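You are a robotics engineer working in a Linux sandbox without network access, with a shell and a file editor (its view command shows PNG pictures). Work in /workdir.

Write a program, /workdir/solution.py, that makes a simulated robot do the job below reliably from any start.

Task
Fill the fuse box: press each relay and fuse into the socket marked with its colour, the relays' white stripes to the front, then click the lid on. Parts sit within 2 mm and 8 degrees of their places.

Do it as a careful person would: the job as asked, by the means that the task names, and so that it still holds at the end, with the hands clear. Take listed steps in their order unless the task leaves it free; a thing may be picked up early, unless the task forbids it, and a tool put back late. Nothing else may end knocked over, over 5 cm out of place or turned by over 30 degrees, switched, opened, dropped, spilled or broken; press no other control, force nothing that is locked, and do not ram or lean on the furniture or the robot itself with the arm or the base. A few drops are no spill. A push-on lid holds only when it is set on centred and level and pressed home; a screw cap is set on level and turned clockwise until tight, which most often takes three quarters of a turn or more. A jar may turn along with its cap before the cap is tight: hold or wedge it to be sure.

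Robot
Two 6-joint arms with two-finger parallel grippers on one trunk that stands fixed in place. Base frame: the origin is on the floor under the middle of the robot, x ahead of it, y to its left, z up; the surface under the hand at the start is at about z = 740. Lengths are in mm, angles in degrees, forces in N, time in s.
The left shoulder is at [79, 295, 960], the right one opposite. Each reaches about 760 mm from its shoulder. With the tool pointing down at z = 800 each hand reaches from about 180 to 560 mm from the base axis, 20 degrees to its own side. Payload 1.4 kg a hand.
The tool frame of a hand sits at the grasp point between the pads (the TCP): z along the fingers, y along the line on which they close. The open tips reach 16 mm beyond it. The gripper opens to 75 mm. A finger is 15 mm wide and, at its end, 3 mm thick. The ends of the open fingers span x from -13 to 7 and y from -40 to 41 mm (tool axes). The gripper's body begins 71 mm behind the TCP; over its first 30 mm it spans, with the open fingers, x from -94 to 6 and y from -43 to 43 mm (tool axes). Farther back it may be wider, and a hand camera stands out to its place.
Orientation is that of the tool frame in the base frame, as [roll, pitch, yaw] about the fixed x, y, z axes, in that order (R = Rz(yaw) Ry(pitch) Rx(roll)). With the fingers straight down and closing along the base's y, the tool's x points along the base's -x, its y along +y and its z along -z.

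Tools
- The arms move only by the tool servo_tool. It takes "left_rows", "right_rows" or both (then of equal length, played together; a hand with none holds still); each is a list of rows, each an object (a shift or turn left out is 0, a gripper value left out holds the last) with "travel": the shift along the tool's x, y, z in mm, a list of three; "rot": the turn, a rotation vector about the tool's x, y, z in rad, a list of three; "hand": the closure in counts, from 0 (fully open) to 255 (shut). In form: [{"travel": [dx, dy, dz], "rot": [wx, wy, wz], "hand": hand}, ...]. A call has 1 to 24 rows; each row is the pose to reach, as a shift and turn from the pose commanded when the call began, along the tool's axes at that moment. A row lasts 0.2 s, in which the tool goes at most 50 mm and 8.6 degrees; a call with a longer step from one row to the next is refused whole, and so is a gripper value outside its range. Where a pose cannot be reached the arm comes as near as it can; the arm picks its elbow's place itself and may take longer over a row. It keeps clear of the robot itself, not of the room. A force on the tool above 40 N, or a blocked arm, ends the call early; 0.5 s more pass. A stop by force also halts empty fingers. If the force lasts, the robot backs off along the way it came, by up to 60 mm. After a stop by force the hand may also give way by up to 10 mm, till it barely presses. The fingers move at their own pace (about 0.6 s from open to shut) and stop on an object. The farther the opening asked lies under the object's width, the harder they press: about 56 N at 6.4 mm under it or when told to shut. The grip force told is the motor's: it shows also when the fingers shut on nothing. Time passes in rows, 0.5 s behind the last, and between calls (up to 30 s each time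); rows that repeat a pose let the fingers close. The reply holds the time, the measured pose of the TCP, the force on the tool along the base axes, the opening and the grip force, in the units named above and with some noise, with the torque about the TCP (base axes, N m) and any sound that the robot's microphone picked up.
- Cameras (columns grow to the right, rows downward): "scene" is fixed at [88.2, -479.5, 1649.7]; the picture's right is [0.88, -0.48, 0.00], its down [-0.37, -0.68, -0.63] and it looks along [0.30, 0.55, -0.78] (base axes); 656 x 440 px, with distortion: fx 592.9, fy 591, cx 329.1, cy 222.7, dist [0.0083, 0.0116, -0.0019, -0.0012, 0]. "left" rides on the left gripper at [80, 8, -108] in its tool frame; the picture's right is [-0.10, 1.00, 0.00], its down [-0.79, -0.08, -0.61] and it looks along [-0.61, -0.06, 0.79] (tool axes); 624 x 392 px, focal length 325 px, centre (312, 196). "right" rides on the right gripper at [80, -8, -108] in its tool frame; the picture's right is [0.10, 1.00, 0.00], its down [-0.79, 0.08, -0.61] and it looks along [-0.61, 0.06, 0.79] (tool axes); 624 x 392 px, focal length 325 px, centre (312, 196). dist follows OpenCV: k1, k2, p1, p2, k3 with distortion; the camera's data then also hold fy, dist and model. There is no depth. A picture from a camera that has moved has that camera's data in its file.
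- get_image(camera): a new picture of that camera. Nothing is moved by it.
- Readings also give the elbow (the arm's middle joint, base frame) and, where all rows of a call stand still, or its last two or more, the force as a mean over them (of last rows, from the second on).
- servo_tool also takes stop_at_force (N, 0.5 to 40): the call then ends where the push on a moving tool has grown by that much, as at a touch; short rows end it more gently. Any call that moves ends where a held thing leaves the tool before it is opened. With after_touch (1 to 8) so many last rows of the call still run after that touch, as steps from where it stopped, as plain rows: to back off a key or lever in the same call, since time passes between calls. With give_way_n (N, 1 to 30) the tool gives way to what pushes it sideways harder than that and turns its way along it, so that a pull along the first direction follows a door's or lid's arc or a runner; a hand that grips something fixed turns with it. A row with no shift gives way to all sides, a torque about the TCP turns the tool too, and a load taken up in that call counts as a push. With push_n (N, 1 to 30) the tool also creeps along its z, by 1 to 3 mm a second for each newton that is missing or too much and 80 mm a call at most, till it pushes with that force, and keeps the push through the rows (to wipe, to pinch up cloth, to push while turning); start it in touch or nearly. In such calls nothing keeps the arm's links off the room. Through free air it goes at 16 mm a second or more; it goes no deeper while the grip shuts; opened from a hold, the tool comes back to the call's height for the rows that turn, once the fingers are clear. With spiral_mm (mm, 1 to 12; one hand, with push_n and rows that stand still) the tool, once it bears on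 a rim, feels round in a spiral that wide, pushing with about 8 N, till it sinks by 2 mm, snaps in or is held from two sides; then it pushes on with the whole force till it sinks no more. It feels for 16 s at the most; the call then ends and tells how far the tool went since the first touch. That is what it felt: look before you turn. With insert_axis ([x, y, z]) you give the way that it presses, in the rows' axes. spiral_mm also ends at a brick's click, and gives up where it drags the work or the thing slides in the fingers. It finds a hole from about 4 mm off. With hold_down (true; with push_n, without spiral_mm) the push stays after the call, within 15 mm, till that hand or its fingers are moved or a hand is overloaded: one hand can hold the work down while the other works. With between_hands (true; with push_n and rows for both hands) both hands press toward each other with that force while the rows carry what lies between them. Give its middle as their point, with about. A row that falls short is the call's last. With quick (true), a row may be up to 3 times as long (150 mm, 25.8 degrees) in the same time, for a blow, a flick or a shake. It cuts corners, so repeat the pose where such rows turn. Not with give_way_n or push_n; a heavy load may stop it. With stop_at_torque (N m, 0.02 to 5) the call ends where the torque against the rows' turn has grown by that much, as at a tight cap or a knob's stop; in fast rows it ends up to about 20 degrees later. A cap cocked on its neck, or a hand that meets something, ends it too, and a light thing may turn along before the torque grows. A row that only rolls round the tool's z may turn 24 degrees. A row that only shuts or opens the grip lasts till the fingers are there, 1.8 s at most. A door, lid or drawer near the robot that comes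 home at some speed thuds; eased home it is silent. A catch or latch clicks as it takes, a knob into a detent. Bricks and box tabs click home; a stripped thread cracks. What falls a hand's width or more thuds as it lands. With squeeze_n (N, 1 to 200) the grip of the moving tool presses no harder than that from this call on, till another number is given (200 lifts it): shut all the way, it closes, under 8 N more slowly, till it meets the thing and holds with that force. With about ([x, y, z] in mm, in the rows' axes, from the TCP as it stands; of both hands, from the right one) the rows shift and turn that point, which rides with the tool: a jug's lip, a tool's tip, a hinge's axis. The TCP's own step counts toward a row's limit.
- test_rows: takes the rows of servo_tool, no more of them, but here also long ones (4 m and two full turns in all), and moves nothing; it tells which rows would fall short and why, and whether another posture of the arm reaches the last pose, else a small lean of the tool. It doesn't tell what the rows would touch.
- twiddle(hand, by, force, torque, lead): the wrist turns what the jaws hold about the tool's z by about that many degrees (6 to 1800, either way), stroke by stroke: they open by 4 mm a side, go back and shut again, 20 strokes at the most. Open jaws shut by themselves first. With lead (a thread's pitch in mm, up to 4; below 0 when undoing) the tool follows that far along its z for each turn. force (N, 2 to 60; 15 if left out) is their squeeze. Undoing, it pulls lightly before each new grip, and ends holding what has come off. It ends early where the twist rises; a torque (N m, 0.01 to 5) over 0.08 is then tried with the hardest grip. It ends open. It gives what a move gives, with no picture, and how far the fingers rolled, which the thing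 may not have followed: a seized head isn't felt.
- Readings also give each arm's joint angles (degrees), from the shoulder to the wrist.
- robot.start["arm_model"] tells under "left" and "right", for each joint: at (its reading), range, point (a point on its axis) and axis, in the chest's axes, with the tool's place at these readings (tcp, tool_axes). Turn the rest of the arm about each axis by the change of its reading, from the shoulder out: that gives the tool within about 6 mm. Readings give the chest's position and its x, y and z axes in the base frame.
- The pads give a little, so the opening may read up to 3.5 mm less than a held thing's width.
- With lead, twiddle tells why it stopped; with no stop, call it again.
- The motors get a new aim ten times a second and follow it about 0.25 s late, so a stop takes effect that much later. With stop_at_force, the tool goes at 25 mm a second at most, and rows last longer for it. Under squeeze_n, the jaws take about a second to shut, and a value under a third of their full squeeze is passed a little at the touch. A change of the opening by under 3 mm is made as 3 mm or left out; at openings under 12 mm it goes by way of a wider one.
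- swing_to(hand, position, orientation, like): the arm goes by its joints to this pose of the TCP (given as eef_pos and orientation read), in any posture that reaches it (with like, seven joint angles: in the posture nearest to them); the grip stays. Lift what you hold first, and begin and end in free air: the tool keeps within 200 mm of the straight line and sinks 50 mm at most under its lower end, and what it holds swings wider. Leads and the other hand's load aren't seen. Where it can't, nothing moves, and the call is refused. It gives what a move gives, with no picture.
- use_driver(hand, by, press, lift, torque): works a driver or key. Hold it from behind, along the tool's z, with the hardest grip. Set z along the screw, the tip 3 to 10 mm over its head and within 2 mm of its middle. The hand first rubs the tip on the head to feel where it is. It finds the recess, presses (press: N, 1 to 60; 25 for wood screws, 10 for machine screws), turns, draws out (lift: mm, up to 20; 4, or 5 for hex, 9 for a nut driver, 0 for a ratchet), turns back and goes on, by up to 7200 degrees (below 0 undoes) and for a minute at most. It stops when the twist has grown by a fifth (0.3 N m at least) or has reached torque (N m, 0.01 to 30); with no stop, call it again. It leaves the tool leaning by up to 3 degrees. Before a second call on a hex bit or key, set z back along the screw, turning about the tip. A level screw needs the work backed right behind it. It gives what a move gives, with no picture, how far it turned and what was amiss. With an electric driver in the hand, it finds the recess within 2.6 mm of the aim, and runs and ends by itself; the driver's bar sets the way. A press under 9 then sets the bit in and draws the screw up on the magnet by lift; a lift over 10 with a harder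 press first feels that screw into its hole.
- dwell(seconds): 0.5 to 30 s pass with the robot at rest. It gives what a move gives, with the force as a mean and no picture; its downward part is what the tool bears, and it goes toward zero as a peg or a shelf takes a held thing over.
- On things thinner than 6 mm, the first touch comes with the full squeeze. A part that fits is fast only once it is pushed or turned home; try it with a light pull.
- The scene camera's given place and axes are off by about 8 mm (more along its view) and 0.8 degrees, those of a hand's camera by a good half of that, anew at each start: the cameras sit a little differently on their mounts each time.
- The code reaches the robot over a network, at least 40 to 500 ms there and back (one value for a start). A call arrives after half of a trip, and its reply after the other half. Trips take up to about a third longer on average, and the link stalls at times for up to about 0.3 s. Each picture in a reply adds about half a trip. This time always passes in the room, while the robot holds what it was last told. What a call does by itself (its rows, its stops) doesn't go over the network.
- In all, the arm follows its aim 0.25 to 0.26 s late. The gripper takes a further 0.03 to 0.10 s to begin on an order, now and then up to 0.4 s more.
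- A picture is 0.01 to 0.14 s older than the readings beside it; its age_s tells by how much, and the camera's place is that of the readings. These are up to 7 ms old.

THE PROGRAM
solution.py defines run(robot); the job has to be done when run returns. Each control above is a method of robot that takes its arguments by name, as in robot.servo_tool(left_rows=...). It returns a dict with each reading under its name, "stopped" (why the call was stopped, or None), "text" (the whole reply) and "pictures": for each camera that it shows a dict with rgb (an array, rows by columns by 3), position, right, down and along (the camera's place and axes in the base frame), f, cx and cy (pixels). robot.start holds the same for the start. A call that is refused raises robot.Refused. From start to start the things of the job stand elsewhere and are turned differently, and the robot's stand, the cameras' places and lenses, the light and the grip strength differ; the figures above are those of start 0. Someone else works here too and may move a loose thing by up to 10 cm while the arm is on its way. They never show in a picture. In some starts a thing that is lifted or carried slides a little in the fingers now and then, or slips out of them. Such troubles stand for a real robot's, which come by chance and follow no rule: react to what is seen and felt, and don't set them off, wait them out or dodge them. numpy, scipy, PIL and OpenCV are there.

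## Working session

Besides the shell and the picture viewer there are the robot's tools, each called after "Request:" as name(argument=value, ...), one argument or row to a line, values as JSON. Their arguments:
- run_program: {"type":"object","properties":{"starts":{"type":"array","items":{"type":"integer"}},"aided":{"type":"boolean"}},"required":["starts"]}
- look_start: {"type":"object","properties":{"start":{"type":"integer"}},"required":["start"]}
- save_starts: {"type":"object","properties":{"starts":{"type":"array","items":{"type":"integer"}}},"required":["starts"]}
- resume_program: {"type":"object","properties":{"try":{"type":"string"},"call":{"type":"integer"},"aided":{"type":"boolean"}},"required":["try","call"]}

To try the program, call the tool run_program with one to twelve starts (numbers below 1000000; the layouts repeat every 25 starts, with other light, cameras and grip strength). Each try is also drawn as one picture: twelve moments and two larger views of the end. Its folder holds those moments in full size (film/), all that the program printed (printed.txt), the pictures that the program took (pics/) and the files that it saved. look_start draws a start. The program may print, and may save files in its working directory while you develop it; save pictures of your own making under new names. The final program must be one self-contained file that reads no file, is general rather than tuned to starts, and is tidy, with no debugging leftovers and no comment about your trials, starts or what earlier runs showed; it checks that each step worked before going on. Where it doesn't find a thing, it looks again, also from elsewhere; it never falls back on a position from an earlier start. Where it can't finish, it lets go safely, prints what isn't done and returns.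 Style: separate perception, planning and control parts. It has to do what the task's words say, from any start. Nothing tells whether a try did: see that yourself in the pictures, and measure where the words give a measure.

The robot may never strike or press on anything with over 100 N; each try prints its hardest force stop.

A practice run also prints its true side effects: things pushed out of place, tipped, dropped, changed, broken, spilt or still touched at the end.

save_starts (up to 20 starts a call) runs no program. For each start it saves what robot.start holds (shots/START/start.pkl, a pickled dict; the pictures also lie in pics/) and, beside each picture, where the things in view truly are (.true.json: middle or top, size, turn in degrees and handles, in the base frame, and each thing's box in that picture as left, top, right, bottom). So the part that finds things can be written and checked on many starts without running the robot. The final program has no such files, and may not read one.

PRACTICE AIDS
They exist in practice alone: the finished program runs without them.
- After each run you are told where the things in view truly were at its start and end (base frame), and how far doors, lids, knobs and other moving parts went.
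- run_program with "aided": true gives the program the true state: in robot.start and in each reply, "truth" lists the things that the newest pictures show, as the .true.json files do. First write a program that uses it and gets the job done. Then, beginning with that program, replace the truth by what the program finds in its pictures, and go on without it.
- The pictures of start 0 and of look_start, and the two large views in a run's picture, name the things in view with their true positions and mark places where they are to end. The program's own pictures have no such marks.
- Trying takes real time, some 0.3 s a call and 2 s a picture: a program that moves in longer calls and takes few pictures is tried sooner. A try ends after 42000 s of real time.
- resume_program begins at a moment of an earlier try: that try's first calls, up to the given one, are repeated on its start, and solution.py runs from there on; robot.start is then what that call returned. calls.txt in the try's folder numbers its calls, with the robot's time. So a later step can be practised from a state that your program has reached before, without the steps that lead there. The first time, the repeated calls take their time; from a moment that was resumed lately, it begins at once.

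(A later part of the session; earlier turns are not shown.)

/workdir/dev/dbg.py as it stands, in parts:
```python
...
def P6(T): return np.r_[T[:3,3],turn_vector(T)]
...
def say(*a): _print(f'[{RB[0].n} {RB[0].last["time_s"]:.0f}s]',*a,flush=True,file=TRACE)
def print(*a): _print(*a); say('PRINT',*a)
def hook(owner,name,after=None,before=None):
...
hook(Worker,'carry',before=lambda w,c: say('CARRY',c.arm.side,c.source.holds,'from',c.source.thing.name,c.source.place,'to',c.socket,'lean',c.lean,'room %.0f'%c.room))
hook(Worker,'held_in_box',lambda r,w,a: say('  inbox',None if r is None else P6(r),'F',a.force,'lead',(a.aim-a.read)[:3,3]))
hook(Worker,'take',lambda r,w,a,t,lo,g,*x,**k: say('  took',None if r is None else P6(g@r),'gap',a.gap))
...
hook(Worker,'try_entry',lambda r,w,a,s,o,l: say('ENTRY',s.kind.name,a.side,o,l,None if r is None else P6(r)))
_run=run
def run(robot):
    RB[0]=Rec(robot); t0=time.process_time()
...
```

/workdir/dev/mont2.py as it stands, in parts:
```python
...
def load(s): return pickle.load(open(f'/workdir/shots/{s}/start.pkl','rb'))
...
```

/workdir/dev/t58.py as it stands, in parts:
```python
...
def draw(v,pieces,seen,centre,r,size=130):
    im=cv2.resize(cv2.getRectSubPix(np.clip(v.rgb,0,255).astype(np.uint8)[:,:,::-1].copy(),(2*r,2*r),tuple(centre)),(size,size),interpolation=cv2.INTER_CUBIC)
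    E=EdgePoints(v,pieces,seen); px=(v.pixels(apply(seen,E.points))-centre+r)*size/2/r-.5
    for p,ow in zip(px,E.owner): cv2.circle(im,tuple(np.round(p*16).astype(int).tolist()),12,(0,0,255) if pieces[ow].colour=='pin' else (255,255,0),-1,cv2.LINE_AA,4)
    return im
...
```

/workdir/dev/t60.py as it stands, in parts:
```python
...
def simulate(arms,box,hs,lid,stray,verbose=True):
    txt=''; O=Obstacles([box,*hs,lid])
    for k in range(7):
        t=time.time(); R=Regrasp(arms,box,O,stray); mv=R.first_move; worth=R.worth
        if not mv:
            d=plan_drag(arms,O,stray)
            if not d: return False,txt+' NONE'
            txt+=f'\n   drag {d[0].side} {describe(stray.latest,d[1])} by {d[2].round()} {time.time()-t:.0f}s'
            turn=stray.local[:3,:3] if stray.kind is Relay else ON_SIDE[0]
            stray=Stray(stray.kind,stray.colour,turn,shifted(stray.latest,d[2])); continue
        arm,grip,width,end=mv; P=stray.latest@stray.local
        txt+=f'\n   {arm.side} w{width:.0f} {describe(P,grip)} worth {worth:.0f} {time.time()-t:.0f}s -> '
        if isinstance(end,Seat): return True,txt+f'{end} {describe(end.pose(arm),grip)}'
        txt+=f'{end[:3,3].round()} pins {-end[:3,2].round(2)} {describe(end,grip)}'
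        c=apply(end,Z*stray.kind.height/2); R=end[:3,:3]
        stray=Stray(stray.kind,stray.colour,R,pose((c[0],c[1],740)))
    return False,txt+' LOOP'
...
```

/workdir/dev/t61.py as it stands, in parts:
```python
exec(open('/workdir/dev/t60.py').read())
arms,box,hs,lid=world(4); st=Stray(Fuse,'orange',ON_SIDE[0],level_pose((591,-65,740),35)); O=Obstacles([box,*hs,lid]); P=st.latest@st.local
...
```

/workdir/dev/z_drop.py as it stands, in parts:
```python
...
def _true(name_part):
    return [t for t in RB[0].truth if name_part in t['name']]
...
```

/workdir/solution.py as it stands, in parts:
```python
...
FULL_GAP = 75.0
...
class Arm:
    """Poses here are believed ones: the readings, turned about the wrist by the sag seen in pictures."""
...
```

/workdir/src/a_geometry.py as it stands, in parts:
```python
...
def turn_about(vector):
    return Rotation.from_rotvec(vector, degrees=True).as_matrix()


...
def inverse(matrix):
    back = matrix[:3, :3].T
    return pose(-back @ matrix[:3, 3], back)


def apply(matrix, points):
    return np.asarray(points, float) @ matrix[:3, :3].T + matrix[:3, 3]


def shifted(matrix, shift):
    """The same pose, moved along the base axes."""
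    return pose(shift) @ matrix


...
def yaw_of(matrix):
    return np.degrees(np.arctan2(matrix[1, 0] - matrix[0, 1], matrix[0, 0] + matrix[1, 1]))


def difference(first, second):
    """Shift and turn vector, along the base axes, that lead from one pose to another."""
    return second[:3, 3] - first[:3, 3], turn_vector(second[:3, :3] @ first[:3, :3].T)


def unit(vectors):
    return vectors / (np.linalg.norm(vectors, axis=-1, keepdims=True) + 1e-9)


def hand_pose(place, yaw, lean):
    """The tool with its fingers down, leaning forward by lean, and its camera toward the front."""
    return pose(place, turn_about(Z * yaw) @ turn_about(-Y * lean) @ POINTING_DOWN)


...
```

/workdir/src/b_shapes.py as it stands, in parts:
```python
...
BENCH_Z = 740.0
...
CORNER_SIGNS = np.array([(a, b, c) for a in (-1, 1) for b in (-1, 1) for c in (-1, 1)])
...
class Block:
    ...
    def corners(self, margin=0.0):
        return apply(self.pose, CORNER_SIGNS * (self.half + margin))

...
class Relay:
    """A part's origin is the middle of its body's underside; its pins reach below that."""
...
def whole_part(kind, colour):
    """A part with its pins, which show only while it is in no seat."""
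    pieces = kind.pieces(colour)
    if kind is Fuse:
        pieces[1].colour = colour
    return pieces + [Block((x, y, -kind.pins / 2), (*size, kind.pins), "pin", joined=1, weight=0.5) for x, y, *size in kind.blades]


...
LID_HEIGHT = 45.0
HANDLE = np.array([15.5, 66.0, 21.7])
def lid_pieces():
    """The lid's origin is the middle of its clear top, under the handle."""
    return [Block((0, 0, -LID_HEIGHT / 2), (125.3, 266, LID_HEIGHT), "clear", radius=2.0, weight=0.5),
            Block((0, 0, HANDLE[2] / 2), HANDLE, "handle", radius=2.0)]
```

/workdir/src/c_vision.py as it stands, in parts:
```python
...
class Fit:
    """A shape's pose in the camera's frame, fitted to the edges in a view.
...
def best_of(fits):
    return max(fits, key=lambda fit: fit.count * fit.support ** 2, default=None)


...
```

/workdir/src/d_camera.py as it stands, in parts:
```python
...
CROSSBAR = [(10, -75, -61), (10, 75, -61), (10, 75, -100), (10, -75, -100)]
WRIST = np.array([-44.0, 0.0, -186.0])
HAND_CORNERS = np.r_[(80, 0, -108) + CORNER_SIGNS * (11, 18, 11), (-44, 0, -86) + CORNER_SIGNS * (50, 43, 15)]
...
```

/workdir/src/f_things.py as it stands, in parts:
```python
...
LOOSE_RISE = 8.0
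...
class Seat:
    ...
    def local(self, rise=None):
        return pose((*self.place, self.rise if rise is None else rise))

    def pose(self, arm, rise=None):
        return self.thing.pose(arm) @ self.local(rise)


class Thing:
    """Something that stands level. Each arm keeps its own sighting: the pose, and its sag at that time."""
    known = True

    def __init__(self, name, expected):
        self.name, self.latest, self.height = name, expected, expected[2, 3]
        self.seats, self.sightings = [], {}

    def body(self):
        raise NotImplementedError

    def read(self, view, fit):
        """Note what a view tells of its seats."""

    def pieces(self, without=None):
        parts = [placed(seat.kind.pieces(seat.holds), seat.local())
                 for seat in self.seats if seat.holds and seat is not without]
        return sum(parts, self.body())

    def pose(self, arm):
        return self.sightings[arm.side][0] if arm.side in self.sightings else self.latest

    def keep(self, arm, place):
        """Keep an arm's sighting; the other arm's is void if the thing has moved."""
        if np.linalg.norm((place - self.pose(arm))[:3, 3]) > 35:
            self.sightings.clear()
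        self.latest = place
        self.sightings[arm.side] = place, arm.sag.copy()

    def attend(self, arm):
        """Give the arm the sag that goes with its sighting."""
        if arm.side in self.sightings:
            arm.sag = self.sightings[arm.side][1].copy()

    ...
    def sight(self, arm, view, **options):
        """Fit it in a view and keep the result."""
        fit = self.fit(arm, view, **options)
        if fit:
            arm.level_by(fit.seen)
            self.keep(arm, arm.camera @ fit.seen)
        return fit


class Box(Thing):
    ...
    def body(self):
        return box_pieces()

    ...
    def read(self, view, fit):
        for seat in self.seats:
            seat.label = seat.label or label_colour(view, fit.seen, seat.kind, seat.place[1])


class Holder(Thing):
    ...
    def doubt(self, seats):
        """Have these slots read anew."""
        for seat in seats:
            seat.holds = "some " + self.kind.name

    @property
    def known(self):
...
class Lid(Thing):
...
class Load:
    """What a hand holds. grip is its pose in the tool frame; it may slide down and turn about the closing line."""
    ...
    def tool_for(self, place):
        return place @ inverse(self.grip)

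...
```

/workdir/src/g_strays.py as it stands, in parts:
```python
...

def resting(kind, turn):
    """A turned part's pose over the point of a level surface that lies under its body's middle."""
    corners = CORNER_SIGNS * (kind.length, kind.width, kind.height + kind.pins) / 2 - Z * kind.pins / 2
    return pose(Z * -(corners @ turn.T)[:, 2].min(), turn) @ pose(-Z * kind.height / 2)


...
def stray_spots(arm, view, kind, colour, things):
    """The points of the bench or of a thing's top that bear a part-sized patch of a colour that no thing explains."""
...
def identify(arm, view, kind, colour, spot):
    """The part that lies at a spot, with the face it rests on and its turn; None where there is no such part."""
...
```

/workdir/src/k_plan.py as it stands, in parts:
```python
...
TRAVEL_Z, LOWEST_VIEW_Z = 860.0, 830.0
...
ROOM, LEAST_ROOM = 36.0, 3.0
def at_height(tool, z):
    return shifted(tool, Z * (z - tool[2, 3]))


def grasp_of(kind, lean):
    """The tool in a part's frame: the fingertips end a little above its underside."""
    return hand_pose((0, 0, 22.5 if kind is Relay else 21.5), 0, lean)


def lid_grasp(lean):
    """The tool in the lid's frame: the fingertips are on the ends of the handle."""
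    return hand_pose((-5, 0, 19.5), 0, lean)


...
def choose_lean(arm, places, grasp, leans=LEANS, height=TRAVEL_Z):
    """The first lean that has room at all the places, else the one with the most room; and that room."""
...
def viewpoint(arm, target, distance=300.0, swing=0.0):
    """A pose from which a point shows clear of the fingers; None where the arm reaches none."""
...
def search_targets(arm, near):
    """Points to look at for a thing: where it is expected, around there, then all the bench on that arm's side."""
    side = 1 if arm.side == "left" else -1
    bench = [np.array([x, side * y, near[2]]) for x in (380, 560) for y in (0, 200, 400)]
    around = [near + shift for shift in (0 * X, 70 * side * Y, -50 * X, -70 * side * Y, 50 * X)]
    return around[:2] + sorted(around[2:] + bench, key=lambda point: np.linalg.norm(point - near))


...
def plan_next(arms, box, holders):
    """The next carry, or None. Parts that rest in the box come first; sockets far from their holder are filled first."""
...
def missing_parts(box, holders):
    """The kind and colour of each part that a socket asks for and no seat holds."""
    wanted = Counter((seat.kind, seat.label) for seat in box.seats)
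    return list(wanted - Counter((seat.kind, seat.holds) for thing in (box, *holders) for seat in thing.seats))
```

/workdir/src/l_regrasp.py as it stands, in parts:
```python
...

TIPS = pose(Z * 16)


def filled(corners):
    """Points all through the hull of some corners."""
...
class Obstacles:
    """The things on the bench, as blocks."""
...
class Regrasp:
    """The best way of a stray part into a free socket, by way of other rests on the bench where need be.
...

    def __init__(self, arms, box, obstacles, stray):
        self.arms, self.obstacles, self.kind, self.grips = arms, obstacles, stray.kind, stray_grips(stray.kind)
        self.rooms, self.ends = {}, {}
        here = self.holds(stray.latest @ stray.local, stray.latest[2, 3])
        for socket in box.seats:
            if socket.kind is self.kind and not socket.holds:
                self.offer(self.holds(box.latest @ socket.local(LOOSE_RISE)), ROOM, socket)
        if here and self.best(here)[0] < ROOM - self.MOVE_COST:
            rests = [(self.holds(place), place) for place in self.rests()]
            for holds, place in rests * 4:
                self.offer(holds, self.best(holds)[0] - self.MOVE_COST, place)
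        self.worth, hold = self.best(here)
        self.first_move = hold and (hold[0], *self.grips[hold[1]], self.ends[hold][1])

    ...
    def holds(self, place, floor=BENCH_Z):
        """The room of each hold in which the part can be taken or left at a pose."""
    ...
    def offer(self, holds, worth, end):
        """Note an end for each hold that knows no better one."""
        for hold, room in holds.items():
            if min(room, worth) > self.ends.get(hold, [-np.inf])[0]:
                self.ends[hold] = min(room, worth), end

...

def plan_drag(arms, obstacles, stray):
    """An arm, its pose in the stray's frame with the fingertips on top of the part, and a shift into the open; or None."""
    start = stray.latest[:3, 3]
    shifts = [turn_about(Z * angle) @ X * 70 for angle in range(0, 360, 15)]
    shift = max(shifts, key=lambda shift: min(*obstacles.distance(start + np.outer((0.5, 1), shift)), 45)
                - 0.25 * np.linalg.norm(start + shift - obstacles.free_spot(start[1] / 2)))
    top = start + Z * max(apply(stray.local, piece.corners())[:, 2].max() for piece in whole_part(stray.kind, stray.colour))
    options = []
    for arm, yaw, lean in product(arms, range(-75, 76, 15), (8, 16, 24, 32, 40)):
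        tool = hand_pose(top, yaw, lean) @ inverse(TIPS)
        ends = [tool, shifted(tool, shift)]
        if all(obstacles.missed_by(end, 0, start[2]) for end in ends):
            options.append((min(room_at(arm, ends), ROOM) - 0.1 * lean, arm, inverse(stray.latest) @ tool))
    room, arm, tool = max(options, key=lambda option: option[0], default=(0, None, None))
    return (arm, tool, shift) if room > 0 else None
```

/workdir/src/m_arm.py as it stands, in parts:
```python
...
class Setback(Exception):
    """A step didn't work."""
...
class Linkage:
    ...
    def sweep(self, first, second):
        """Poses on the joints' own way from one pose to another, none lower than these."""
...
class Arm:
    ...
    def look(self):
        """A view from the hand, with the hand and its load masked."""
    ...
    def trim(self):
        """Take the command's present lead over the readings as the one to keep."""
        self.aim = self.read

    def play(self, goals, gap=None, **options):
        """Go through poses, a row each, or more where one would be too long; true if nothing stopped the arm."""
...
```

```bash
cd /workdir; python - <<'E'
p='src/g_strays.py'; s=open(p).read()
a=s.index('def resting'); b=s.index('    def body(self):')
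s=s[:a]+'''def extent(kind):
    """The corners of the box round a part with its pins."""
    return CORNER_SIGNS * (kind.length, kind.width, kind.height + kind.pins) / 2 + Z * (kind.height - kind.pins) / 2


def resting(kind, turn):
    """A turned part's pose over the point of a level surface that lies under its body's middle."""
    centred = pose(turn=turn) @ pose(-Z * kind.height / 2)
    return shifted(centred, Z * -apply(centred, extent(kind))[:, 2].min())


class Stray(Thing):
    """A part that is in no seat. Its own frame is level; local is the part's pose in that frame."""

    def __init__(self, kind, colour, turn, place):
        super().__init__(f"{colour} {kind.name}", place)
        self.kind, self.colour, self.local = kind, colour, resting(kind, turn)

'''+s[b:]
open(p,'w').write(s)

p='src/l_regrasp.py'; s=open(p).read()
s=s.replace('''max(apply(stray.local, piece.corners())[:, 2].max() for piece in whole_part(stray.kind, stray.colour))''','''apply(stray.local, extent(stray.kind))[:, 2].max()''')
s=s.replace('''    def __init__(self, arms, box, obstacles, stray):''','''    def __init__(self, arms, seats, obstacles, stray):''')
s=s.replace('''        for socket in box.seats:
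            if socket.kind is self.kind and not socket.holds:
                self.offer(self.holds(box.latest @ socket.local(LOOSE_RISE)), ROOM, socket)
''','''        for seat in seats:
            if seat.kind is self.kind and not seat.holds:
                self.offer(self.holds(seat.thing.latest @ seat.local(LOOSE_RISE)), ROOM if seat.label else LEAST_ROOM, seat)
''')
s=s.replace('''def plan_drag(''','''def bench_targets(near):
    """Points to look at that cover the bench, the nearest to a given one first."""
    grid = [np.array([x, y, BENCH_Z]) for x in (290, 420, 550, 680) for y in (-420, -130, 130, 420)]
    return [np.r_[near[:2], BENCH_Z]] + sorted(grid, key=lambda point: np.linalg.norm(point - near))


def plan_drag(''')
open(p,'w').write(s)

p='src/f_things.py'; s=open(p).read()
s=s.replace('''    """Something that stands level. Each arm keeps its own sighting: the pose, and its sag at that time."""
    known = True
''','''    """Something that stands level. Each arm keeps its own sighting: the pose, and its sag at that time."""
    known = True
''')
s=s.replace('''        self.seats, self.sightings = [], {}
''','''        self.seats, self.sightings, self.lost = [], {}, True
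''')
s=s.replace('''        fit = self.fit(arm, view, **options)
        if fit:
''','''        fit = self.fit(arm, view, **options)
        self.lost = not fit
        if fit:
''')
open(p,'w').write(s)
E
cat > src/p_skills.py <<'E'
# ======================================================================================
# Control: the steps of the job
# ======================================================================================

ENTRY_TILT, ENTRY_DRAW = 11.0, 7.0
ENTRY_OFFSETS = [(2, 0), (2, 0), (3.5, 0), (0.5, 0), (2, 1), (2, -1), (3.5, 0), (2, 2), (2, -2), (5, 0), (-1, 0), (2, 0)]
LID_HOME = pose((-1, 0, 35.8))
LID_LEANS = (26, 30, 34, 38, 42, 46)


class Worker:
    def __init__(self, robot):
        self.arms = [Arm(robot, "left"), Arm(robot, "right")]
        self.box, self.holders, self.lid = Box(), [Holder(Relay), Holder(Fuse)], Lid()
        self.things = [self.box, *self.holders, self.lid]
        self.stray, self.left_at, self.effort = None, None, Counter()

    # Moving and looking

    def travel(self, arm, goal, gap=None, height=TRAVEL_Z):
        """Rise, cross over everything and come down to the goal, with the other hand out of the way."""
        for other in self.arms:
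            if other is not arm and hands_meet(other.goal, goal):
                self.park(other)
        shift, turn = difference(arm.goal, goal)
        up, over = (at_height(tool, max(tool[2, 3], height)) for tool in (arm.goal, goal))
        if np.linalg.norm(turn) > 50:
            way = [up, *arm.linkage.sweep(up, over), over]
        else:
            way = [up, over] if np.linalg.norm(shift[:2]) > 12 or np.linalg.norm(turn) > 15 else []
        if not arm.move(*way, goal, gap=gap) and np.linalg.norm((arm.tool - goal)[:3, 3]) > 15:
            raise Setback(f"the {arm.side} hand was stopped on its way")

    def park(self, arm):
        rest = hand_pose((340, 430 if arm.side == "left" else -430, 930), 0, 10)
        if np.linalg.norm((arm.goal - rest)[:3, 3]) > 30:
            up = at_height(arm.goal, max(arm.goal[2, 3], TRAVEL_Z))
            arm.move(up, *arm.linkage.sweep(up, rest), rest)

    def nearest_arms(self, point):
        return self.arms if point[1] > 0 else self.arms[::-1]

    def look_at(self, arm, target, distance=300.0):
        """A view of a point; None where the arm can't get one."""
        tool = viewpoint(arm, target, distance)
        if tool is None:
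            return None
        self.travel(arm, tool, gap=FULL_GAP)
        return arm.look()

    def find(self, thing, arms=None, whole=True):
        """Look for a thing from one place after another, till it is found and, if wanted, read in whole."""
        for arm in arms or self.nearest_arms(thing.latest[:3, 3]):
            found, targets = False, search_targets(arm, thing.pose(arm)[:3, 3])
            while targets:
                target = targets.pop(0)
                view = self.look_at(arm, target)
                fit = view and thing.sight(arm, view, span=160 + np.linalg.norm(target - thing.pose(arm)[:3, 3]))
                if fit:
                    thing.read(view, fit)
                    if thing.known or not whole:
                        return
                    if not found:
                        found, targets = True, search_targets(arm, thing.pose(arm)[:3, 3])
        raise Setback(f"the {thing.name} wasn't found")

    def survey(self):
        """Find and read whatever isn't known yet, or no longer."""
        for arm in self.arms:
            if arm.side not in self.box.sightings:
                self.find(self.box, [arm], whole=False)
        for thing in (self.box, *self.holders):
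            if thing.lost or not thing.known:
                self.find(thing)

    # Taking hold and letting go

    def close_in(self, arm, thing, tool, gap):
        """Come to just above a pose that is given in a thing's frame, looking twice on the way; gives that pose."""
        thing.attend(arm)
        for height in (60, 26):
            before = thing.pose(arm) @ tool
            self.travel(arm, shifted(before, Z * height), gap=gap)
            if not thing.sight(arm, arm.look()):
                raise Setback(f"the {thing.name} isn't where it was")
            arm.trim()
            if np.linalg.norm((thing.pose(arm) @ tool - before)[:3, 3]) > height / 2.5:
                raise Setback(f"the {thing.name} has moved")
        return thing.pose(arm) @ tool

    def take(self, arm, thing, local, grasp, width):
        """Grip what sits at local in a thing. Gives its pose in the tool frame, or None where the fingers missed it."""
        goal = self.close_in(arm, thing, local @ grasp, min(width + 16, FULL_GAP))
        if arm.move(goal, pace=12) and arm.tool[2, 3] - goal[2, 3] < 6:
            arm.grip(0)
            if abs(arm.gap - width + 1) < 3:
                return inverse(arm.tool) @ thing.pose(arm) @ local
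        self.let_go(arm, width)
        return None

    def lift(self, arm, load):
        arm.load = load
        arm.move(shifted(arm.goal, Z * 22), pace=9, settle=0)

    def let_go(self, arm, width):
        arm.load, self.left_at = None, arm.tool[:3, 3]
        arm.grip(min(width + 15, FULL_GAP))
        arm.move(shifted(arm.goal, Z * 45), pace=14)

    def set_down(self, arm, place, height=TRAVEL_Z):
        """Lower the load till it bears on the bench at a place, and let go."""
        tool = arm.load.tool_for(place)
        self.travel(arm, shifted(tool, Z * 20), height=height)
        arm.trim()
        arm.move(shifted(tool, -Z * 5), pace=5)
        self.let_go(arm, arm.load.width)

    # Working at the box

    def line_up(self, arm, thing):
        """See the load and a thing in one picture, so that the next move sets one right to the other."""
        if not any(thing.sight(arm, arm.look(), span=span) for span in (40, 130)):
            raise Setback(f"the {thing.name} doesn't show")
        arm.trim()

    def held_in(self, arm, thing):
        """The load's pose in a thing's frame, while it bears on that thing."""
        fit = thing.fit(arm, arm.look(), span=0)
        return inverse(fit.seen) @ inverse(arm.mount) @ arm.load.grip if fit else None

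    def press(self, arm, travel):
        """Push straight down, harder and harder, on something that is travel short of home, till it clicks."""
        home = shifted(arm.goal, Z * (arm.tool[2, 3] - arm.goal[2, 3] - travel))
        for depth in range(12, 48, 5):
            if arm.clicked or not arm.move(shifted(home, -Z * depth), pace=4, settle=0) or arm.force[2] > 33:
                break
        arm.move(home, pace=8, settle=0)
        return arm.clicked

    # Relays and fuses

    def try_entry(self, arm, socket, offset, lead):
        """Set the front pins down behind their holes, then draw them in while the part comes upright.

        lead is how far the command runs ahead of the part during the draw. Gives the part's pose in the socket.
        """
        toe = pose((-0.4 * socket.kind.length, 0, -socket.kind.pins))

        def tool(depth, drawn, slant):
            shift = toe[:3, 3] * X + (*(offset + drawn * lead), -depth)
            return arm.load.tool_for(socket.pose(arm, 0) @ pose(shift, turn_about(-Y * slant * ENTRY_TILT)) @ inverse(toe))

        arm.move(tool(-20, 0, 1), tool(-8, 0, 1), pace=8)
        self.line_up(arm, socket.thing)
        arm.clicked = False
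        shares = (0.2, 0.4, 0.6, 0.8, 1, 1)
        arm.play([tool(depth, 0, 1) for depth in (-6, -4, -2, 0, 1, 1.5)] + [tool(2, share, 1) for share in shares]
                 + [tool(2.5 + 2.5 * share, 1 - 0.55 * share ** 2, 1 - 1.125 * share) for share in shares]
                 + [tool(6, 0.35, 0)] * 2)
        place = self.held_in(arm, socket.thing)
        return place if place is None else inverse(socket.local(0)) @ place

    def insert(self, arm, socket, home):
        """Get the held part's pins into a socket and, if it is to go home, press it till it clicks."""
        socket.thing.attend(arm)
        self.travel(arm, arm.load.tool_for(socket.pose(arm, socket.kind.pins + 26)))
        self.line_up(arm, socket.thing)
        # The arm is softest across its own plane, so a straight draw needs a sideways lead.
        heading = yaw_of(arm.heading(arm.tool)) - yaw_of(socket.pose(arm))
        first = lead = -ENTRY_DRAW * np.array([1, np.tan(np.radians(np.clip(heading - 12 * np.sign(heading), -45, 45)))])
        for offset in ENTRY_OFFSETS:
            place = self.try_entry(arm, socket, np.array(offset), lead)
            off, rise = (np.zeros(2), socket.kind.pins) if place is None else (place[:2, 3], place[2, 3])
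            pressing = home and arm.load.clearance > 1
            if rise < 9.8 or (pressing and rise < 10.7 and np.linalg.norm(off) < 1.3):
                socket.rise, socket.fast = rise, pressing and self.press(arm, rise)
                if socket.fast or not pressing:
                    return
            else:
                lead = np.clip(lead - 0.6 * off, first - 3, first + 3)
            arm.move(at_height(arm.goal, arm.load.tool_for(socket.pose(arm, socket.kind.pins + 6))[2, 3]), pace=5, settle=0)
        raise Setback(f"the {arm.load.name} doesn't go into the {socket}")

    def check_seat(self, arm, socket):
        """Measure how far the part in a socket stands above home; it is fast if it clicked and is down."""
        view = arm.look()
        fit = socket.thing.sight(arm, view, span=40, without=socket)
        part = fit and best_of(Fit(view, socket.kind.pieces(socket.holds), fit.seen @ socket.local(rise),
                                   (0.6, 0.6, 2, 1.5, 1.5, 1.5), reaches=(5, 3, 2)) for rise in (0, 4, LOOSE_RISE))
        if part and part.support > 0.55:
            socket.rise = max((inverse(fit.seen) @ part.seen)[2, 3], 0)
            socket.fast &= socket.rise < 4
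        if socket.fast:
            socket.rise = 0.0

    def seat(self, arm, socket, colour, home):
        self.insert(arm, socket, home)
        socket.holds = colour
        self.let_go(arm, arm.load.width)
        self.check_seat(arm, socket)

    def carry(self, carry):
        arm, source, socket = carry.arm, carry.source, carry.socket
        kind, colour = source.kind, source.holds
        grip = self.take(arm, source.thing, source.local(), grasp_of(kind, carry.lean), kind.width)
        source.holds, source.rise, source.fast = None, 0.0, False
        if grip is None:
            raise Setback(f"the fingers missed the {colour} {kind.name}")
        self.lift(arm, Load(f"{colour} {kind.name}", kind.pieces(colour, close=True), kind.width, grip))
        self.seat(arm, socket, colour, home=colour == socket.label)

    # Parts that have fallen

    def find_stray(self, kind, colour):
        """Look over the bench for a part that is in no seat, and take a closer look at whatever may be it."""
        seated = [apply(thing.latest, (*seat.place, 0)) for thing in self.things for seat in thing.seats if seat.holds]
        checked = []
        for target in bench_targets(self.things[1 + (kind is Fuse)].latest[:3, 3] if self.left_at is None else self.left_at):
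            arm = self.nearest_arms(target)[0]
            view = self.look_at(arm, target)
            for spot in stray_spots(arm, view, kind, colour, self.things) if view else ():
                if spot[0] > 730 or abs(spot[1]) > 600 or any(np.linalg.norm(spot - other) < 25 for other in checked):
                    continue
                checked.append(spot)
                arm = self.nearest_arms(spot)[0]
                view = self.look_at(arm, spot, 200)
                spots = stray_spots(arm, view, kind, colour, self.things) if view else []
                spot = min(spots, key=lambda other: np.linalg.norm(other - spot), default=None)
                stray = spots and identify(arm, view, kind, colour, spot)
                if stray and all(np.linalg.norm((stray.latest[:3, 3] - place)[:2]) > 12 for place in seated):
                    stray.keep(arm, stray.latest)
                    stray.lost = False
                    return stray
        return None

    def drag(self, arm, stray, tool, shift):
        """Draw a part that no grip fits into the open, with the shut fingertips on top of it."""
        goal = shifted(self.close_in(arm, stray, tool, 40), -Z * 6)
        stray.lost = True
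        arm.grip(0)
        arm.move(goal, pace=8)
        arm.move(shifted(goal, shift), pace=8)
        self.let_go(arm, 0)

    def recover(self, kind, colour):
        """Bring a missing part one move nearer to a seat."""
        self.effort[kind, colour] += 1
        if self.lid.lost:
            self.find(self.lid)
        if not self.stray or self.stray.lost or (self.stray.kind, self.stray.colour) != (kind, colour):
            self.stray = self.find_stray(kind, colour)
        stray, obstacles = self.stray, Obstacles(self.things)
        move = stray and Regrasp(self.arms, sum((thing.seats for thing in self.things), []), obstacles, stray).first_move
        drag = stray and not move and plan_drag(self.arms, obstacles, stray)
        if move:
            arm, grasp, width, end = move
            grip = self.take(arm, stray, stray.local, grasp, width)
            stray.lost = True
            if grip is None:
                raise Setback(f"the fingers missed the {stray.name}")
            self.lift(arm, Load(stray.name, kind.pieces(colour, close=True), width, grip))
            self.seat(arm, end, colour, home=False) if isinstance(end, Seat) else self.set_down(arm, end)
        elif drag:
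            self.drag(drag[0], stray, *drag[1:])
        else:
            self.effort[kind, colour] += 6
            self.stray = None
            for holder in self.holders:
                holder.doubt(holder.seats if holder.kind is kind else [])
            raise Setback(f"the {colour} {kind.name} " + ("is out of reach" if stray else "wasn't found"))

    # The lid

    def close_lid(self):
        self.find(self.lid)
        height = self.box.latest[2, 3] + Relay.height + LID_HEIGHT + 35
        options = [(*choose_lean(arm, [self.lid.pose(arm), self.box.pose(arm) @ LID_HOME], lid_grasp, LID_LEANS, height), arm)
                   for arm in self.arms]
        lean, _, arm = max(options, key=lambda option: option[1])
        grip = self.take(arm, self.lid, np.eye(4), lid_grasp(lean), HANDLE[1])
        if grip is None:
            raise Setback("the fingers missed the lid's handle")
        self.lift(arm, Load("lid", lid_pieces(), HANDLE[1], grip))

        def tool(above):
            return arm.load.tool_for(shifted(self.box.pose(arm) @ LID_HOME, Z * above))

        rim = LID_HEIGHT - LID_HOME[2, 3]
        self.box.attend(arm)
        self.travel(arm, tool(rim + 36), height=height)
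        self.line_up(arm, self.box)
        for _ in range(4):
            arm.move(tool(rim + 8), pace=10)
            self.line_up(arm, self.box)
            arm.clicked = False
            arm.move(tool(0), pace=3)
            place = self.held_in(arm, self.box)
            centred = place is not None and np.abs((place - LID_HOME)[:3, 3]).max() < 5
            if (arm.clicked or centred) and self.press(arm, 1.5):
                self.lid.fast = True
                return self.let_go(arm, HANDLE[1])
        raise Setback("the lid doesn't click on")

    # The whole job

    def step(self):
        """Do the next thing that the job needs."""
        self.survey()
        carry = plan_next(self.arms, self.box, self.holders)
        missing = [part for part in missing_parts(self.box, self.holders) if self.effort[part] < (7 if carry else 24)]
        if missing:
            self.recover(*missing[0])
        elif carry:
            self.carry(carry)
        elif all(seat.done for seat in self.box.seats):
            self.close_lid()
        else:
            raise Setback("no part can be brought to the open sockets")


E
python - <<'E'
p='/workdir/src/k_plan.py'; s=open(p).read()
s=s.replace('''def grasp_of(''','''def hands_meet(first, second):
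    """Whether two hands at these poses would be in each other's way."""
    sides = [apply(tool, [TIPS[:3, 3], WRIST])[:, 1] for tool in (first, second)]
    return np.abs(sides[0][:, None] - sides[1]).min() < 330


def grasp_of(''')
open(p,'w').write(s)
p='/workdir/src/l_regrasp.py'; s=open(p).read()
s=s.replace('TIPS = pose(Z * 16)\n\n\n',''); open(p,'w').write(s)
p='/workdir/src/d_camera.py'; s=open(p).read()
s=s.replace('WRIST = np','TIPS = pose(Z * 16)\nWRIST = np'); open(p,'w').write(s)
p='/workdir/dev/dbg.py'; s=open(p).read()
s=s.replace("hook(Worker,'held_in_box',lambda r,w,a:","hook(Worker,'held_in',lambda r,w,a,t:")
s=s.replace("_run=run\n","""def _true(name): return [(t['centre'],t['yaw'],t['tilt']) for t in RB[0].truth or [] if t['name']==name and (t['tilt']>20 or not 763<t['centre'][2]<790)]
hook(Worker,'find_stray',lambda r,w,k,c: say('STRAY',c,k.name,r and (P6(r.latest),'pins',-(r.latest@r.local)[:3,2]),_true(c+' '+k.name)))
hook(globals(),'identify',lambda r,a,v,k,c,sp: say('  identify',sp,r and P6(r.latest)))
def _desc(t):
    f=np.cross(t[:3,1],Z); return 'yaw %.0f lean %.0f'%(np.degrees(np.arctan2(f[1],f[0])),np.degrees(np.arcsin(t[:3,2]@unit(f))))
def _regrasp(r,R,arms,seats,O,st):
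    m=R.first_move
    say('REGRASP',m and (m[0].side,m[2],_desc(st.latest@st.local@m[1]),'->',str(m[3]) if isinstance(m[3],Seat) else (m[3][:3,3],-m[3][:3,2],_desc(m[3]@m[1])),R.worth))
hook(Regrasp,'__init__',_regrasp)
hook(Worker,'drag',before=lambda w,a,st,t,sh: say('DRAG',a.side,_desc(st.latest@t),sh))
_run=run
""")
open(p,'w').write(s)
p='/workdir/dev/t60.py'; s=open(p).read()
s=s.replace("Regrasp(arms,box,O,stray)","Regrasp(arms,box.seats+hs[0].seats+hs[1].seats,O,stray)"); open(p,'w').write(s)
E
cat > dev/z_stray.py <<'E'

# experiment: only the missing part
def _run(robot):
    w=Worker(robot)
    for k in range(12):
        try:
            w.survey()
            m=missing_parts(w.box,w.holders)
            if not m: break
            w.recover(*m[0])
        except Setback as e: print('Setback',e)
E
dev/mk.sh dev/dbg.py dev/z_stray.py
```

```text
(no output)
```

Request:
run_program(
  starts=[4,20],
  aided=true,
)

```text
start 4: the program ran to its end; ended at 343 s after 144 calls; force stops 0; side effects: none; picture: runs/023_start4/film.png
truly, at the start (base frame, mm): grey relay middle [316.0, 321.0, 767.0], turned -73.0 degrees; black relay middle [334.0, 265.0, 767.0], turned -73.0 degrees; purple relay middle [363.0, 366.0, 767.0], turned -73.0 degrees; black relay middle [380.0, 310.0, 767.0], turned -73.0 degrees; grey relay middle [299.0, 376.0, 767.0], turned -73.0 degrees; orange fuse middle [589.0, -62.0, 744.0], turned -55.0 degrees; yellow fuse middle [292.0, -44.0, 765.0], turned -59.0 degrees; blue fuse middle [413.0, -132.0, 765.0], turned -59.0 degrees; green fuse middle [340.0, -123.0, 765.0], turned -59.0 degrees; red fuse middle [389.0, -93.0, 765.0], turned -59.0 degrees; yellow fuse middle [316.0, -84.0, 765.0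], turned -59.0 degrees; orange fuse middle [366.0, -54.0, 765.0], turned -59.0 degrees; green fuse middle [364.0, -162.0, 765.0], turned -59.0 degrees; fuse box lid middle [590.0, 429.0, 773.0], turned -82.0 degrees; relay holder middle [344.0, 329.0, 750.0], turned -73.0 degrees; scrap tray middle [405.0, -670.0, 754.0], turned -90.0 degrees
truly, at the end (base frame, mm): grey relay middle [316.0, 321.0, 767.0], turned -73.0 degrees; black relay middle [334.0, 265.0, 767.0], turned -73.0 degrees; purple relay middle [363.0, 366.0, 767.0], turned -73.0 degrees; black relay middle [380.0, 310.0, 767.0], turned -73.0 degrees; grey relay middle [299.0, 376.0, 767.0], turned -73.0 degrees; orange fuse middle [498.0, 226.0, 789.0], turned 90.0 degrees; yellow fuse middle [292.0, -44.0, 765.0], turned -59.0 degrees; blue fuse middle [413.0, -132.0, 765.0], turned -59.0 degrees; green fuse middle [340.0, -123.0, 765.0], turned -59.0 degrees; red fuse middle [389.0, -93.0, 765.0], turned -59.0 degrees; yellow fuse middle [316.0, -84.0, 765.0], turned -59.0 degrees; orange fuse middle [366.0, -54.0, 765.0], turned -59.0 degrees; green fuse middle [364.0, -162.0, 765.0], turned -59.0 degrees; fuse box lid middle [590.0, 429.0, 773.0], turned -82.0 degrees; relay holder middle [344.0, 329.0, 750.0], turned -73.0 degrees; scrap tray middle [405.0, -670.0, 754.0], turned -90.0 degrees
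Setback the orange fuse doesn't go into the fuse place 4 from the left (green)

start 20: the program ran to its end; ended at 141 s after 57 calls; force stops 0; side effects: none; picture: runs/023_start20/film.png
truly, at the start (base frame, mm): grey relay middle [423.0, 257.0, 767.0], turned -62.0 degrees; black relay middle [450.0, 205.0, 767.0], turned -62.0 degrees; purple relay middle [461.0, 309.0, 767.0], turned -62.0 degrees; black relay middle [487.0, 258.0, 767.0], turned -62.0 degrees; grey relay middle [396.0, 308.0, 767.0], turned -62.0 degrees; orange fuse middle [607.0, -234.0, 765.0], turned -92.0 degrees; yellow fuse middle [483.0, -224.0, 744.0], turned 29.0 degrees; blue fuse middle [603.0, -372.0, 765.0], turned -92.0 degrees; green fuse middle [546.0, -325.0, 765.0], turned -92.0 degrees; red fuse middle [604.0, -326.0, 765.0], turned -92.0 degrees; yellow fuse middle [548.0, -279.0, 765.0], turned -92.0 degrees; orange fuse middle [606.0, -280.0, 765.0], turned -92.0 degrees; green fuse middle [545.0, -370.0, 765.0], turned -92.0 degrees; fuse box lid middle [627.0, 308.0, 773.0], turned -91.0 degrees; relay holder middle [448.0, 270.0, 750.0], turned -62.0 degrees; scrap tray middle [405.0, -770.0, 754.0], turned -90.0 degrees
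truly, at the end (base frame, mm): grey relay middle [423.0, 257.0, 767.0], turned -62.0 degrees; black relay middle [450.0, 205.0, 767.0], turned -62.0 degrees; purple relay middle [461.0, 309.0, 767.0], turned -62.0 degrees; black relay middle [487.0, 257.0, 767.0], turned -61.0 degrees; grey relay middle [396.0, 308.0, 767.0], turned -62.0 degrees; orange fuse middle [607.0, -234.0, 765.0], turned -92.0 degrees; yellow fuse middle [499.0, 109.0, 780.0], turned -14.0 degrees; blue fuse middle [603.0, -372.0, 765.0], turned -92.0 degrees; green fuse middle [546.0, -325.0, 765.0], turned -92.0 degrees; red fuse middle [604.0, -326.0, 765.0], turned -92.0 degrees; yellow fuse middle [548.0, -279.0, 765.0], turned -92.0 degrees; orange fuse middle [606.0, -280.0, 765.0], turned -92.0 degrees; green fuse middle [545.0, -370.0, 765.0], turned -92.0 degrees; fuse box lid middle [627.0, 308.0, 773.0], turned -91.0 degrees; relay holder middle [448.0, 270.0, 750.0], turned -62.0 degrees; fuse holder middle [576.0, -302.0, 750.0], turned -92.0 degrees
```

```bash
cd /workdir; for s in 4 20; do echo == $s; grep -v "mount\|inbox" runs/023_start$s/trace.txt | cut -c1-210 | awk '!(/see fuse box/ && n++>6)' | tail -n +5 | head -90; done
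```

```text
== 4
[8 23s]   see relay holder left [360.76 331.23 756.54   0.    -0.    16.5 ] sup 0.98 204 sag [ 0.25 -4.58]
[10 26s]   see relay holder left [358.54 330.5  756.72   0.    -0.    16.72] sup 0.99 502 sag [ 0.04 -4.66]
[10 26s] FOUND relay holder ['grey', 'grey', 'black', 'purple', 'black']
[12 30s]   see fuse holder right [358.05 -84.11 757.74   0.     0.    30.9 ] sup 0.92 222 sag [ 1.17 -1.1 ]
[14 34s]   see fuse holder right [353.57 -85.82 759.91  -0.    -0.    30.74] sup 0.90 348 sag [ 0.9  -0.64]
[14 34s] FOUND fuse holder ['yellow', 'yellow', 'green', 'green', None, 'orange', 'red', 'blue']
[16 37s]   see lid left [606.54 429.36 780.96  -0.    -0.     6.75] sup 0.96 223 sag [ 0.28 -4.31]
[16 37s] FOUND lid []
[20 44s]   identify [599.07 -60.39 740.  ] [595.54 -59.11 742.38   0.     0.    57.58]
[20 44s] STRAY orange fuse (array([595.54, -59.11, 742.38,   0.  ,   0.  ,  57.58]), 'pins', array([-0.84,  0.54, -0.  ])) [([589.0, -62.0, 744.0], -55.0, 90)]
[20 44s] REGRASP None
[20 44s] DRAG right yaw -0 lean 32 [-70.   0.   0.]
[22 54s]   see orange fuse right [597.3  -64.95 742.47   0.    -0.    57.33] sup 0.76 72 sag [-0.12 -0.54]
[24 56s]   see orange fuse right [597.03 -64.99 742.66   0.    -0.    57.32] sup 0.71 67 sag [-0.3  -0.11]
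[33 74s]   identify [539.48 -69.45 740.  ] [537.02 -68.23 742.18   0.     0.    54.46]
[33 74s] STRAY orange fuse (array([537.02, -68.23, 742.18,   0.  ,   0.  ,  54.46]), 'pins', array([-0.81,  0.58, -0.  ])) [([530.0, -63.0, 744.0], -34.0, 90)]
[33 74s] REGRASP ('right', 30.0, 'yaw -36 lean 22', '->', (array([375.5 ,  90.47, 744.5 ]), array([ 0.5 , -0.87, -0.  ]), 'yaw 120 lean 22'), np.float64(16.80659458655913))
[35 89s]   see orange fuse right [541.27 -66.69 744.19  -0.     0.    54.05] sup 0.82 76 sag [-0.8 -1. ]
[37 92s]   see orange fuse right [541.68 -64.35 743.24  -0.     0.    53.77] sup 0.79 77 sag [-0.46 -1.42]
[39 96s]   took [-1.76  0.28 -0.01 -0.1   0.   -0.27] gap 28.4
[51 128s]   identify [381.88  95.22 740.  ] [ 382.71   94.57  738.97   -0.     -0.   -149.65]
[51 128s] STRAY orange fuse (array([ 382.71,   94.57,  738.97,   -0.  ,   -0.  , -149.65]), 'pins', array([ 0.51, -0.86, -0.  ])) [([371.0, 88.0, 744.0], 120.0, 90)]
[51 128s] REGRASP ('left', 30.0, 'yaw -60 lean 45', '->', 'fuse place 4 from the left (green)', np.float64(28.80659458655913))
[53 139s]   see orange fuse left [ 387.02   87.79  740.73    0.      0.   -150.01] sup 0.84 58 sag [-1.05 -5.49]
[55 142s]   see orange fuse left [ 384.82   86.11  741.44    0.      0.   -150.23] sup 0.93 54 sag [-1.38 -5.7 ]
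[57 146s]   took [ 2.55 -0.06  2.85 -0.42 -0.05  0.39] gap 28.6
[61 156s]   held [ 0.19 -1.06 -1.89  3.1  -0.07  0.07] sup 0.76 75
[61 156s]   see fuse box left [533.2  121.19 772.09  -0.    -0.    -0.44] sup 1.00 589 sag [ 1.06 -3.73]
[63 159s]   held [ 0.19 -1.23 -2.57  2.93 -0.02  0.19] sup 0.72 71
[63 159s]   see fuse box left [532.58 121.51 771.18  -0.    -0.    -0.43] sup 1.00 592 sag [ 1.02 -3.55]
[65 165s]   held [ 0.13 -1.26 -2.81  3.02  0.04  0.22] sup 0.74 73
[65 165s] ENTRY fuse left [2 0] [-7.    1.29] [ 2.99  2.03 12.25 -1.08  0.09  0.54]
[68 170s]   held [ 0.19 -1.21 -2.01  2.4   0.02  0.22] sup 0.84 84
[68 170s]   see fuse box left [532.13 120.02 770.98   0.     0.    -0.67] sup 1.00 596 sag [ 0.98 -3.58]
[70 175s]   held [ 0.14 -1.16 -2.37  3.    0.01  0.19] sup 0.74 73
[70 175s] ENTRY fuse left [2 0] [-8.79  0.07] [ 2.4   1.67 10.43  0.28 -0.51  0.23]
[73 180s]   held [ 0.21 -1.27 -2.37  2.74 -0.01  0.06] sup 0.75 74
[73 180s]   see fuse box left [532.26 120.67 770.96  -0.    -0.    -0.66] sup 1.00 585 sag [ 1.   -3.61]
[75 186s]   held [ 0.15 -1.18 -2.51  3.06  0.02  0.19] sup 0.73 72
[75 186s] ENTRY fuse left [3.5 0. ] [-10.    -0.94] [ 2.1   1.68 11.77 -0.49 -0.22  0.21]
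[78 191s]   held [ 0.19 -1.18 -2.74  3.18  0.01  0.18] sup 0.73 72
[78 191s]   see fuse box left [531.8  119.79 771.08  -0.    -0.    -0.63] sup 1.00 584 sag [ 0.98 -3.55]
[80 196s]   held [ 0.15 -1.16 -2.44  3.09  0.02  0.2 ] sup 0.75 74
[80 196s] ENTRY fuse left [0.5 0. ] [-10.    -1.71] [ 0.31  2.08 11.84 -0.56 -0.47  0.34]
[83 201s]   held [ 0.9  -1.4  -3.49  3.02  0.08  0.19] sup 0.73 72
[85 207s]   held [ 0.15 -1.19 -2.48  3.03  0.02  0.23] sup 0.74 73
[85 207s] ENTRY fuse left [2 1] [-10.    -1.71] [-1.08  2.4  10.76 -0.2   0.19  0.17]
[88 212s]   held [ 0.21 -1.31 -2.48  2.7   0.01  0.2 ] sup 0.74 72
[90 218s]   held [ 0.82 -1.39 -3.64  3.16  0.09  0.2 ] sup 0.74 73
[90 218s] ENTRY fuse left [ 2 -1] [-9.35 -1.71] [ 0.83 -0.08 10.09  0.45  0.25  0.22]
[93 223s]   held [ 0.87 -1.47 -3.74  3.01  0.1   0.16] sup 0.74 73
[95 228s]   held [ 0.15 -1.23 -2.62  3.02  0.03  0.2 ] sup 0.74 73
[95 228s] ENTRY fuse left [3.5 0. ] [-9.85 -1.66] [ 2.55  1.79 11.55 -0.59 -0.27  0.28]
[98 233s]   held [ 0.19 -1.3  -2.75  2.88 -0.    0.23] sup 0.74 73
[100 239s]   held [ 0.83 -1.42 -3.62  3.1   0.09  0.21] sup 0.77 75
[100 239s] ENTRY fuse left [2 2] [-10.    -1.71] [-0.61  2.84 10.17 -0.65  0.52  0.3 ]
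[103 244s]   held [ 0.2  -1.13 -2.58  3.23  0.01  0.19] sup 0.75 74
[105 249s]   held [ 0.27 -0.4   2.94 -1.23  0.03  0.22] sup 0.71 69
[105 249s] ENTRY fuse left [ 2 -2] [-9.63 -1.71] [ 4.13  1.78 18.16 -4.78 -0.1   0.95]
[108 254s]   held [ 0.99 -1.2  -2.56  3.04  0.    0.04] sup 0.75 74
[110 260s]   held [ 0.9  -1.17 -2.69  3.21  0.04  0.2 ] sup 0.74 73
[110 260s] ENTRY fuse left [5 0] [-10.    -1.71] [ 6.32 -0.41 13.65 -0.53 -0.01  0.65]
[113 265s]   held [ 0.94 -1.44 -3.46  2.93  0.05  0.25] sup 0.74 73
[115 270s]   held [ 0.19 -1.17 -2.35  3.02 -0.01  0.23] sup 0.75 74
[115 270s] ENTRY fuse left [-1  0] [-10.    -1.47] [-4.16  2.15 11.16 -0.39 -0.26  0.12]
[118 275s]   held [ 0.2  -1.19 -2.54  3.06  0.03  0.21] sup 0.73 72
[120 281s]   held [ 0.14 -1.21 -2.59  3.05  0.03  0.21] sup 0.74 73
[120 281s] ENTRY fuse left [2 0] [-7.5  -1.71] [ 1.86  1.86 11.33 -0.32 -0.64  0.35]
[121 284s] PRINT Setback the orange fuse doesn't go into the fuse place 4 from the left (green)
[123 288s]   held [-0.07  3.43 -1.98  8.38 -0.18 -0.58] sup 0.59 60
[125 292s]   held [-0.05  0.33  4.32  3.38 -0.24 -0.76] sup 0.79 78
[127 295s]   held [-0.05  0.33  4.32  3.38 -0.24 -0.76] sup 0.29 28
[127 295s]   identify [513.52 142.7  774.5 ] [ 509.61  142.31  777.34   -0.     -0.   -178.92]
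[127 295s] STRAY orange fuse (array([ 509.61,  142.31,  777.34,   -0.  ,   -0.  , -178.92]), 'pins', array([-0., -0., -1.])) [([497.0, 136.0, 792.0], -90.0, 2)]
[127 295s] REGRASP ('left', 30.0, 'yaw -89 lean 7', '->', 'fuse place 1 from the left (orange)', np.float64(14.083208312845713))
[129 312s]   held [-1.37  2.23  0.45 -3.96 -0.13 -1.65] sup 0.65 62
[129 312s]   see orange fuse left [511.6  142.12 774.2   -0.     0.   179.15] sup 0.92 47 sag [ 1.31 -3.21]
[131 314s]   held [-1.2   1.02 -8.8  -2.74  0.03  0.13] sup 0.76 68
[131 314s]   see orange fuse left [509.21 147.37 775.71  -0.     0.   179.4 ] sup 0.95 61 sag [ 2.33 -2.23]
[133 319s]   took [-1.28 -1.    1.41  0.01  0.07  0.13] gap 29.0
[137 329s]   held [ 0.13  1.34 -0.4  -0.21  0.42 -0.52] sup 0.95 105
[139 332s]   held [ 0.14  1.35 -0.33 -0.1   0.35 -0.46] sup 0.95 105
[141 338s]   held [ 0.1   1.55 -0.55 -0.06  0.39 -0.36] sup 0.95 105
[141 338s] ENTRY fuse left [2 0] [-7.   -0.67] [ 0.29  0.9   6.72  0.84 -0.22 -0.24]
[144 343s]   seat fuse place 1 from the left (orange) orange rise 7.8 False
[144 343s] END cpu 54 pictures 53
== 20
[8 21s]   see relay holder left [451.54 258.66 758.34   0.    -0.    26.52] sup 0.99 495 sag [-2.94 -1.4 ]
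[8 21s] FOUND relay holder ['grey', 'grey', 'black', 'purple', 'black']
[10 25s]   see fuse holder right [ 566.31 -300.93  762.44    0.      0.      0.5 ] sup 0.89 223 sag [-1.49  4.07]
[12 28s]   see fuse holder right [ 564.15 -306.24  763.42   -0.     -0.      0.44] sup 0.94 381 sag [-1.19  4.35]
[12 28s] FOUND fuse holder [None, 'yellow', 'green', 'green', 'orange', 'orange', 'red', 'blue']
[14 31s]   see lid left [631.37 298.98 782.18   0.    -0.    -1.37] sup 0.85 207 sag [-2.79 -1.16]
[14 31s] FOUND lid []
[18 36s]   identify [ 475.33 -235.06  740.  ] [ 473.49 -234.71  746.51    0.      0.     28.77]
[18 36s] STRAY yellow fuse (array([ 473.49, -234.71,  746.51,    0.  ,    0.  ,   28.77]), 'pins', array([-0.48,  0.88, -0.  ])) [([483.0, -224.0, 744.0], 29.0, 90)]
[18 36s] REGRASP ('right', 30.0, 'yaw 119 lean -22', '->', (array([ 370. , -161. ,  744.5]), array([-0., -1., -0.]), 'yaw -90 lean -22'), np.float64(11.139402277653275))
[20 53s]   see yellow fuse right [ 475.36 -230.54  743.31    0.      0.     30.72] sup 0.88 60 sag [-1.44  4.17]
[22 55s]   see yellow fuse right [ 478.03 -232.11  744.29    0.      0.     31.1 ] sup 0.88 72 sag [-2.36  3.89]
[24 58s]   took [-1.31 -0.07  0.15  0.5  -0.33  0.28] gap 28.7
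[34 83s]   identify [ 373.96 -150.39  740.  ] [ 372.72 -150.81  745.21    0.      0.    179.56]
[34 83s] STRAY yellow fuse (array([ 372.72, -150.81,  745.21,    0.  ,    0.  ,  179.56]), 'pins', array([-0.01, -1.  , -0.  ])) [([383.0, -150.0, 744.0], 88.0, 90)]
[34 83s] REGRASP ('left', 30.0, 'yaw -90 lean 45', '->', 'fuse place 1 from the left (orange)', np.float64(23.139402277653275))
[37 102s]   see yellow fuse left [ 380.4  -160.18  742.78   -0.      0.    179.4 ] sup 0.83 48 sag [-2.42 -0.58]
[39 105s]   see yellow fuse left [ 378.58 -159.72  744.9     0.     -0.    179.08] sup 0.58 31 sag [-2.63 -0.77]
[41 109s]   took [ 0.12 -0.81  1.99 -0.79  0.26 -0.2 ] gap 28.6
[45 119s]   held [-0.06 -2.18 -3.56 -1.91  0.01  0.11] sup 0.94 67
[45 119s]   see fuse box left [520.72  10.19 773.34   0.    -0.    -0.79] sup 1.00 510 sag [-2.11 -0.95]
[47 121s]   held [-0.01 -2.13 -3.15 -2.05  0.01  0.12] sup 0.94 67
[47 121s]   see fuse box left [521.86   8.86 773.14   0.    -0.    -0.6 ] sup 1.00 492 sag [-2.09 -0.93]
[49 127s]   held [-0.04 -3.14 -3.82 -4.36  0.01  0.13] sup 0.86 76
[49 127s] ENTRY fuse left [2 0] [-7.   -1.44] [-1.47 -5.76 11.52 -3.54  1.23  0.7 ]
[52 131s]   held [-0.   -3.09 -3.45 -4.47 -0.    0.08] sup 0.86 76
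[52 131s]   see fuse box left [522.28   9.13 773.64  -0.     0.    -0.62] sup 1.00 485 sag [-2.13 -1.03]
[54 136s]   held [-0.03 -2.12 -3.17 -2.02  0.01  0.14] sup 0.94 67
[54 136s] ENTRY fuse left [2 0] [-6.12  1.56] [ 1.17 -0.44  8.43  1.62  0.39  0.29]
[57 141s]   see fuse box left [519.57   8.7  774.65   0.    -0.    -1.02] sup 0.94 493 sag [-2.21 -0.94]
[57 141s]   seat fuse place 1 from the left (orange) yellow rise 0.0 False
[57 141s] END cpu 30 pictures 20
```

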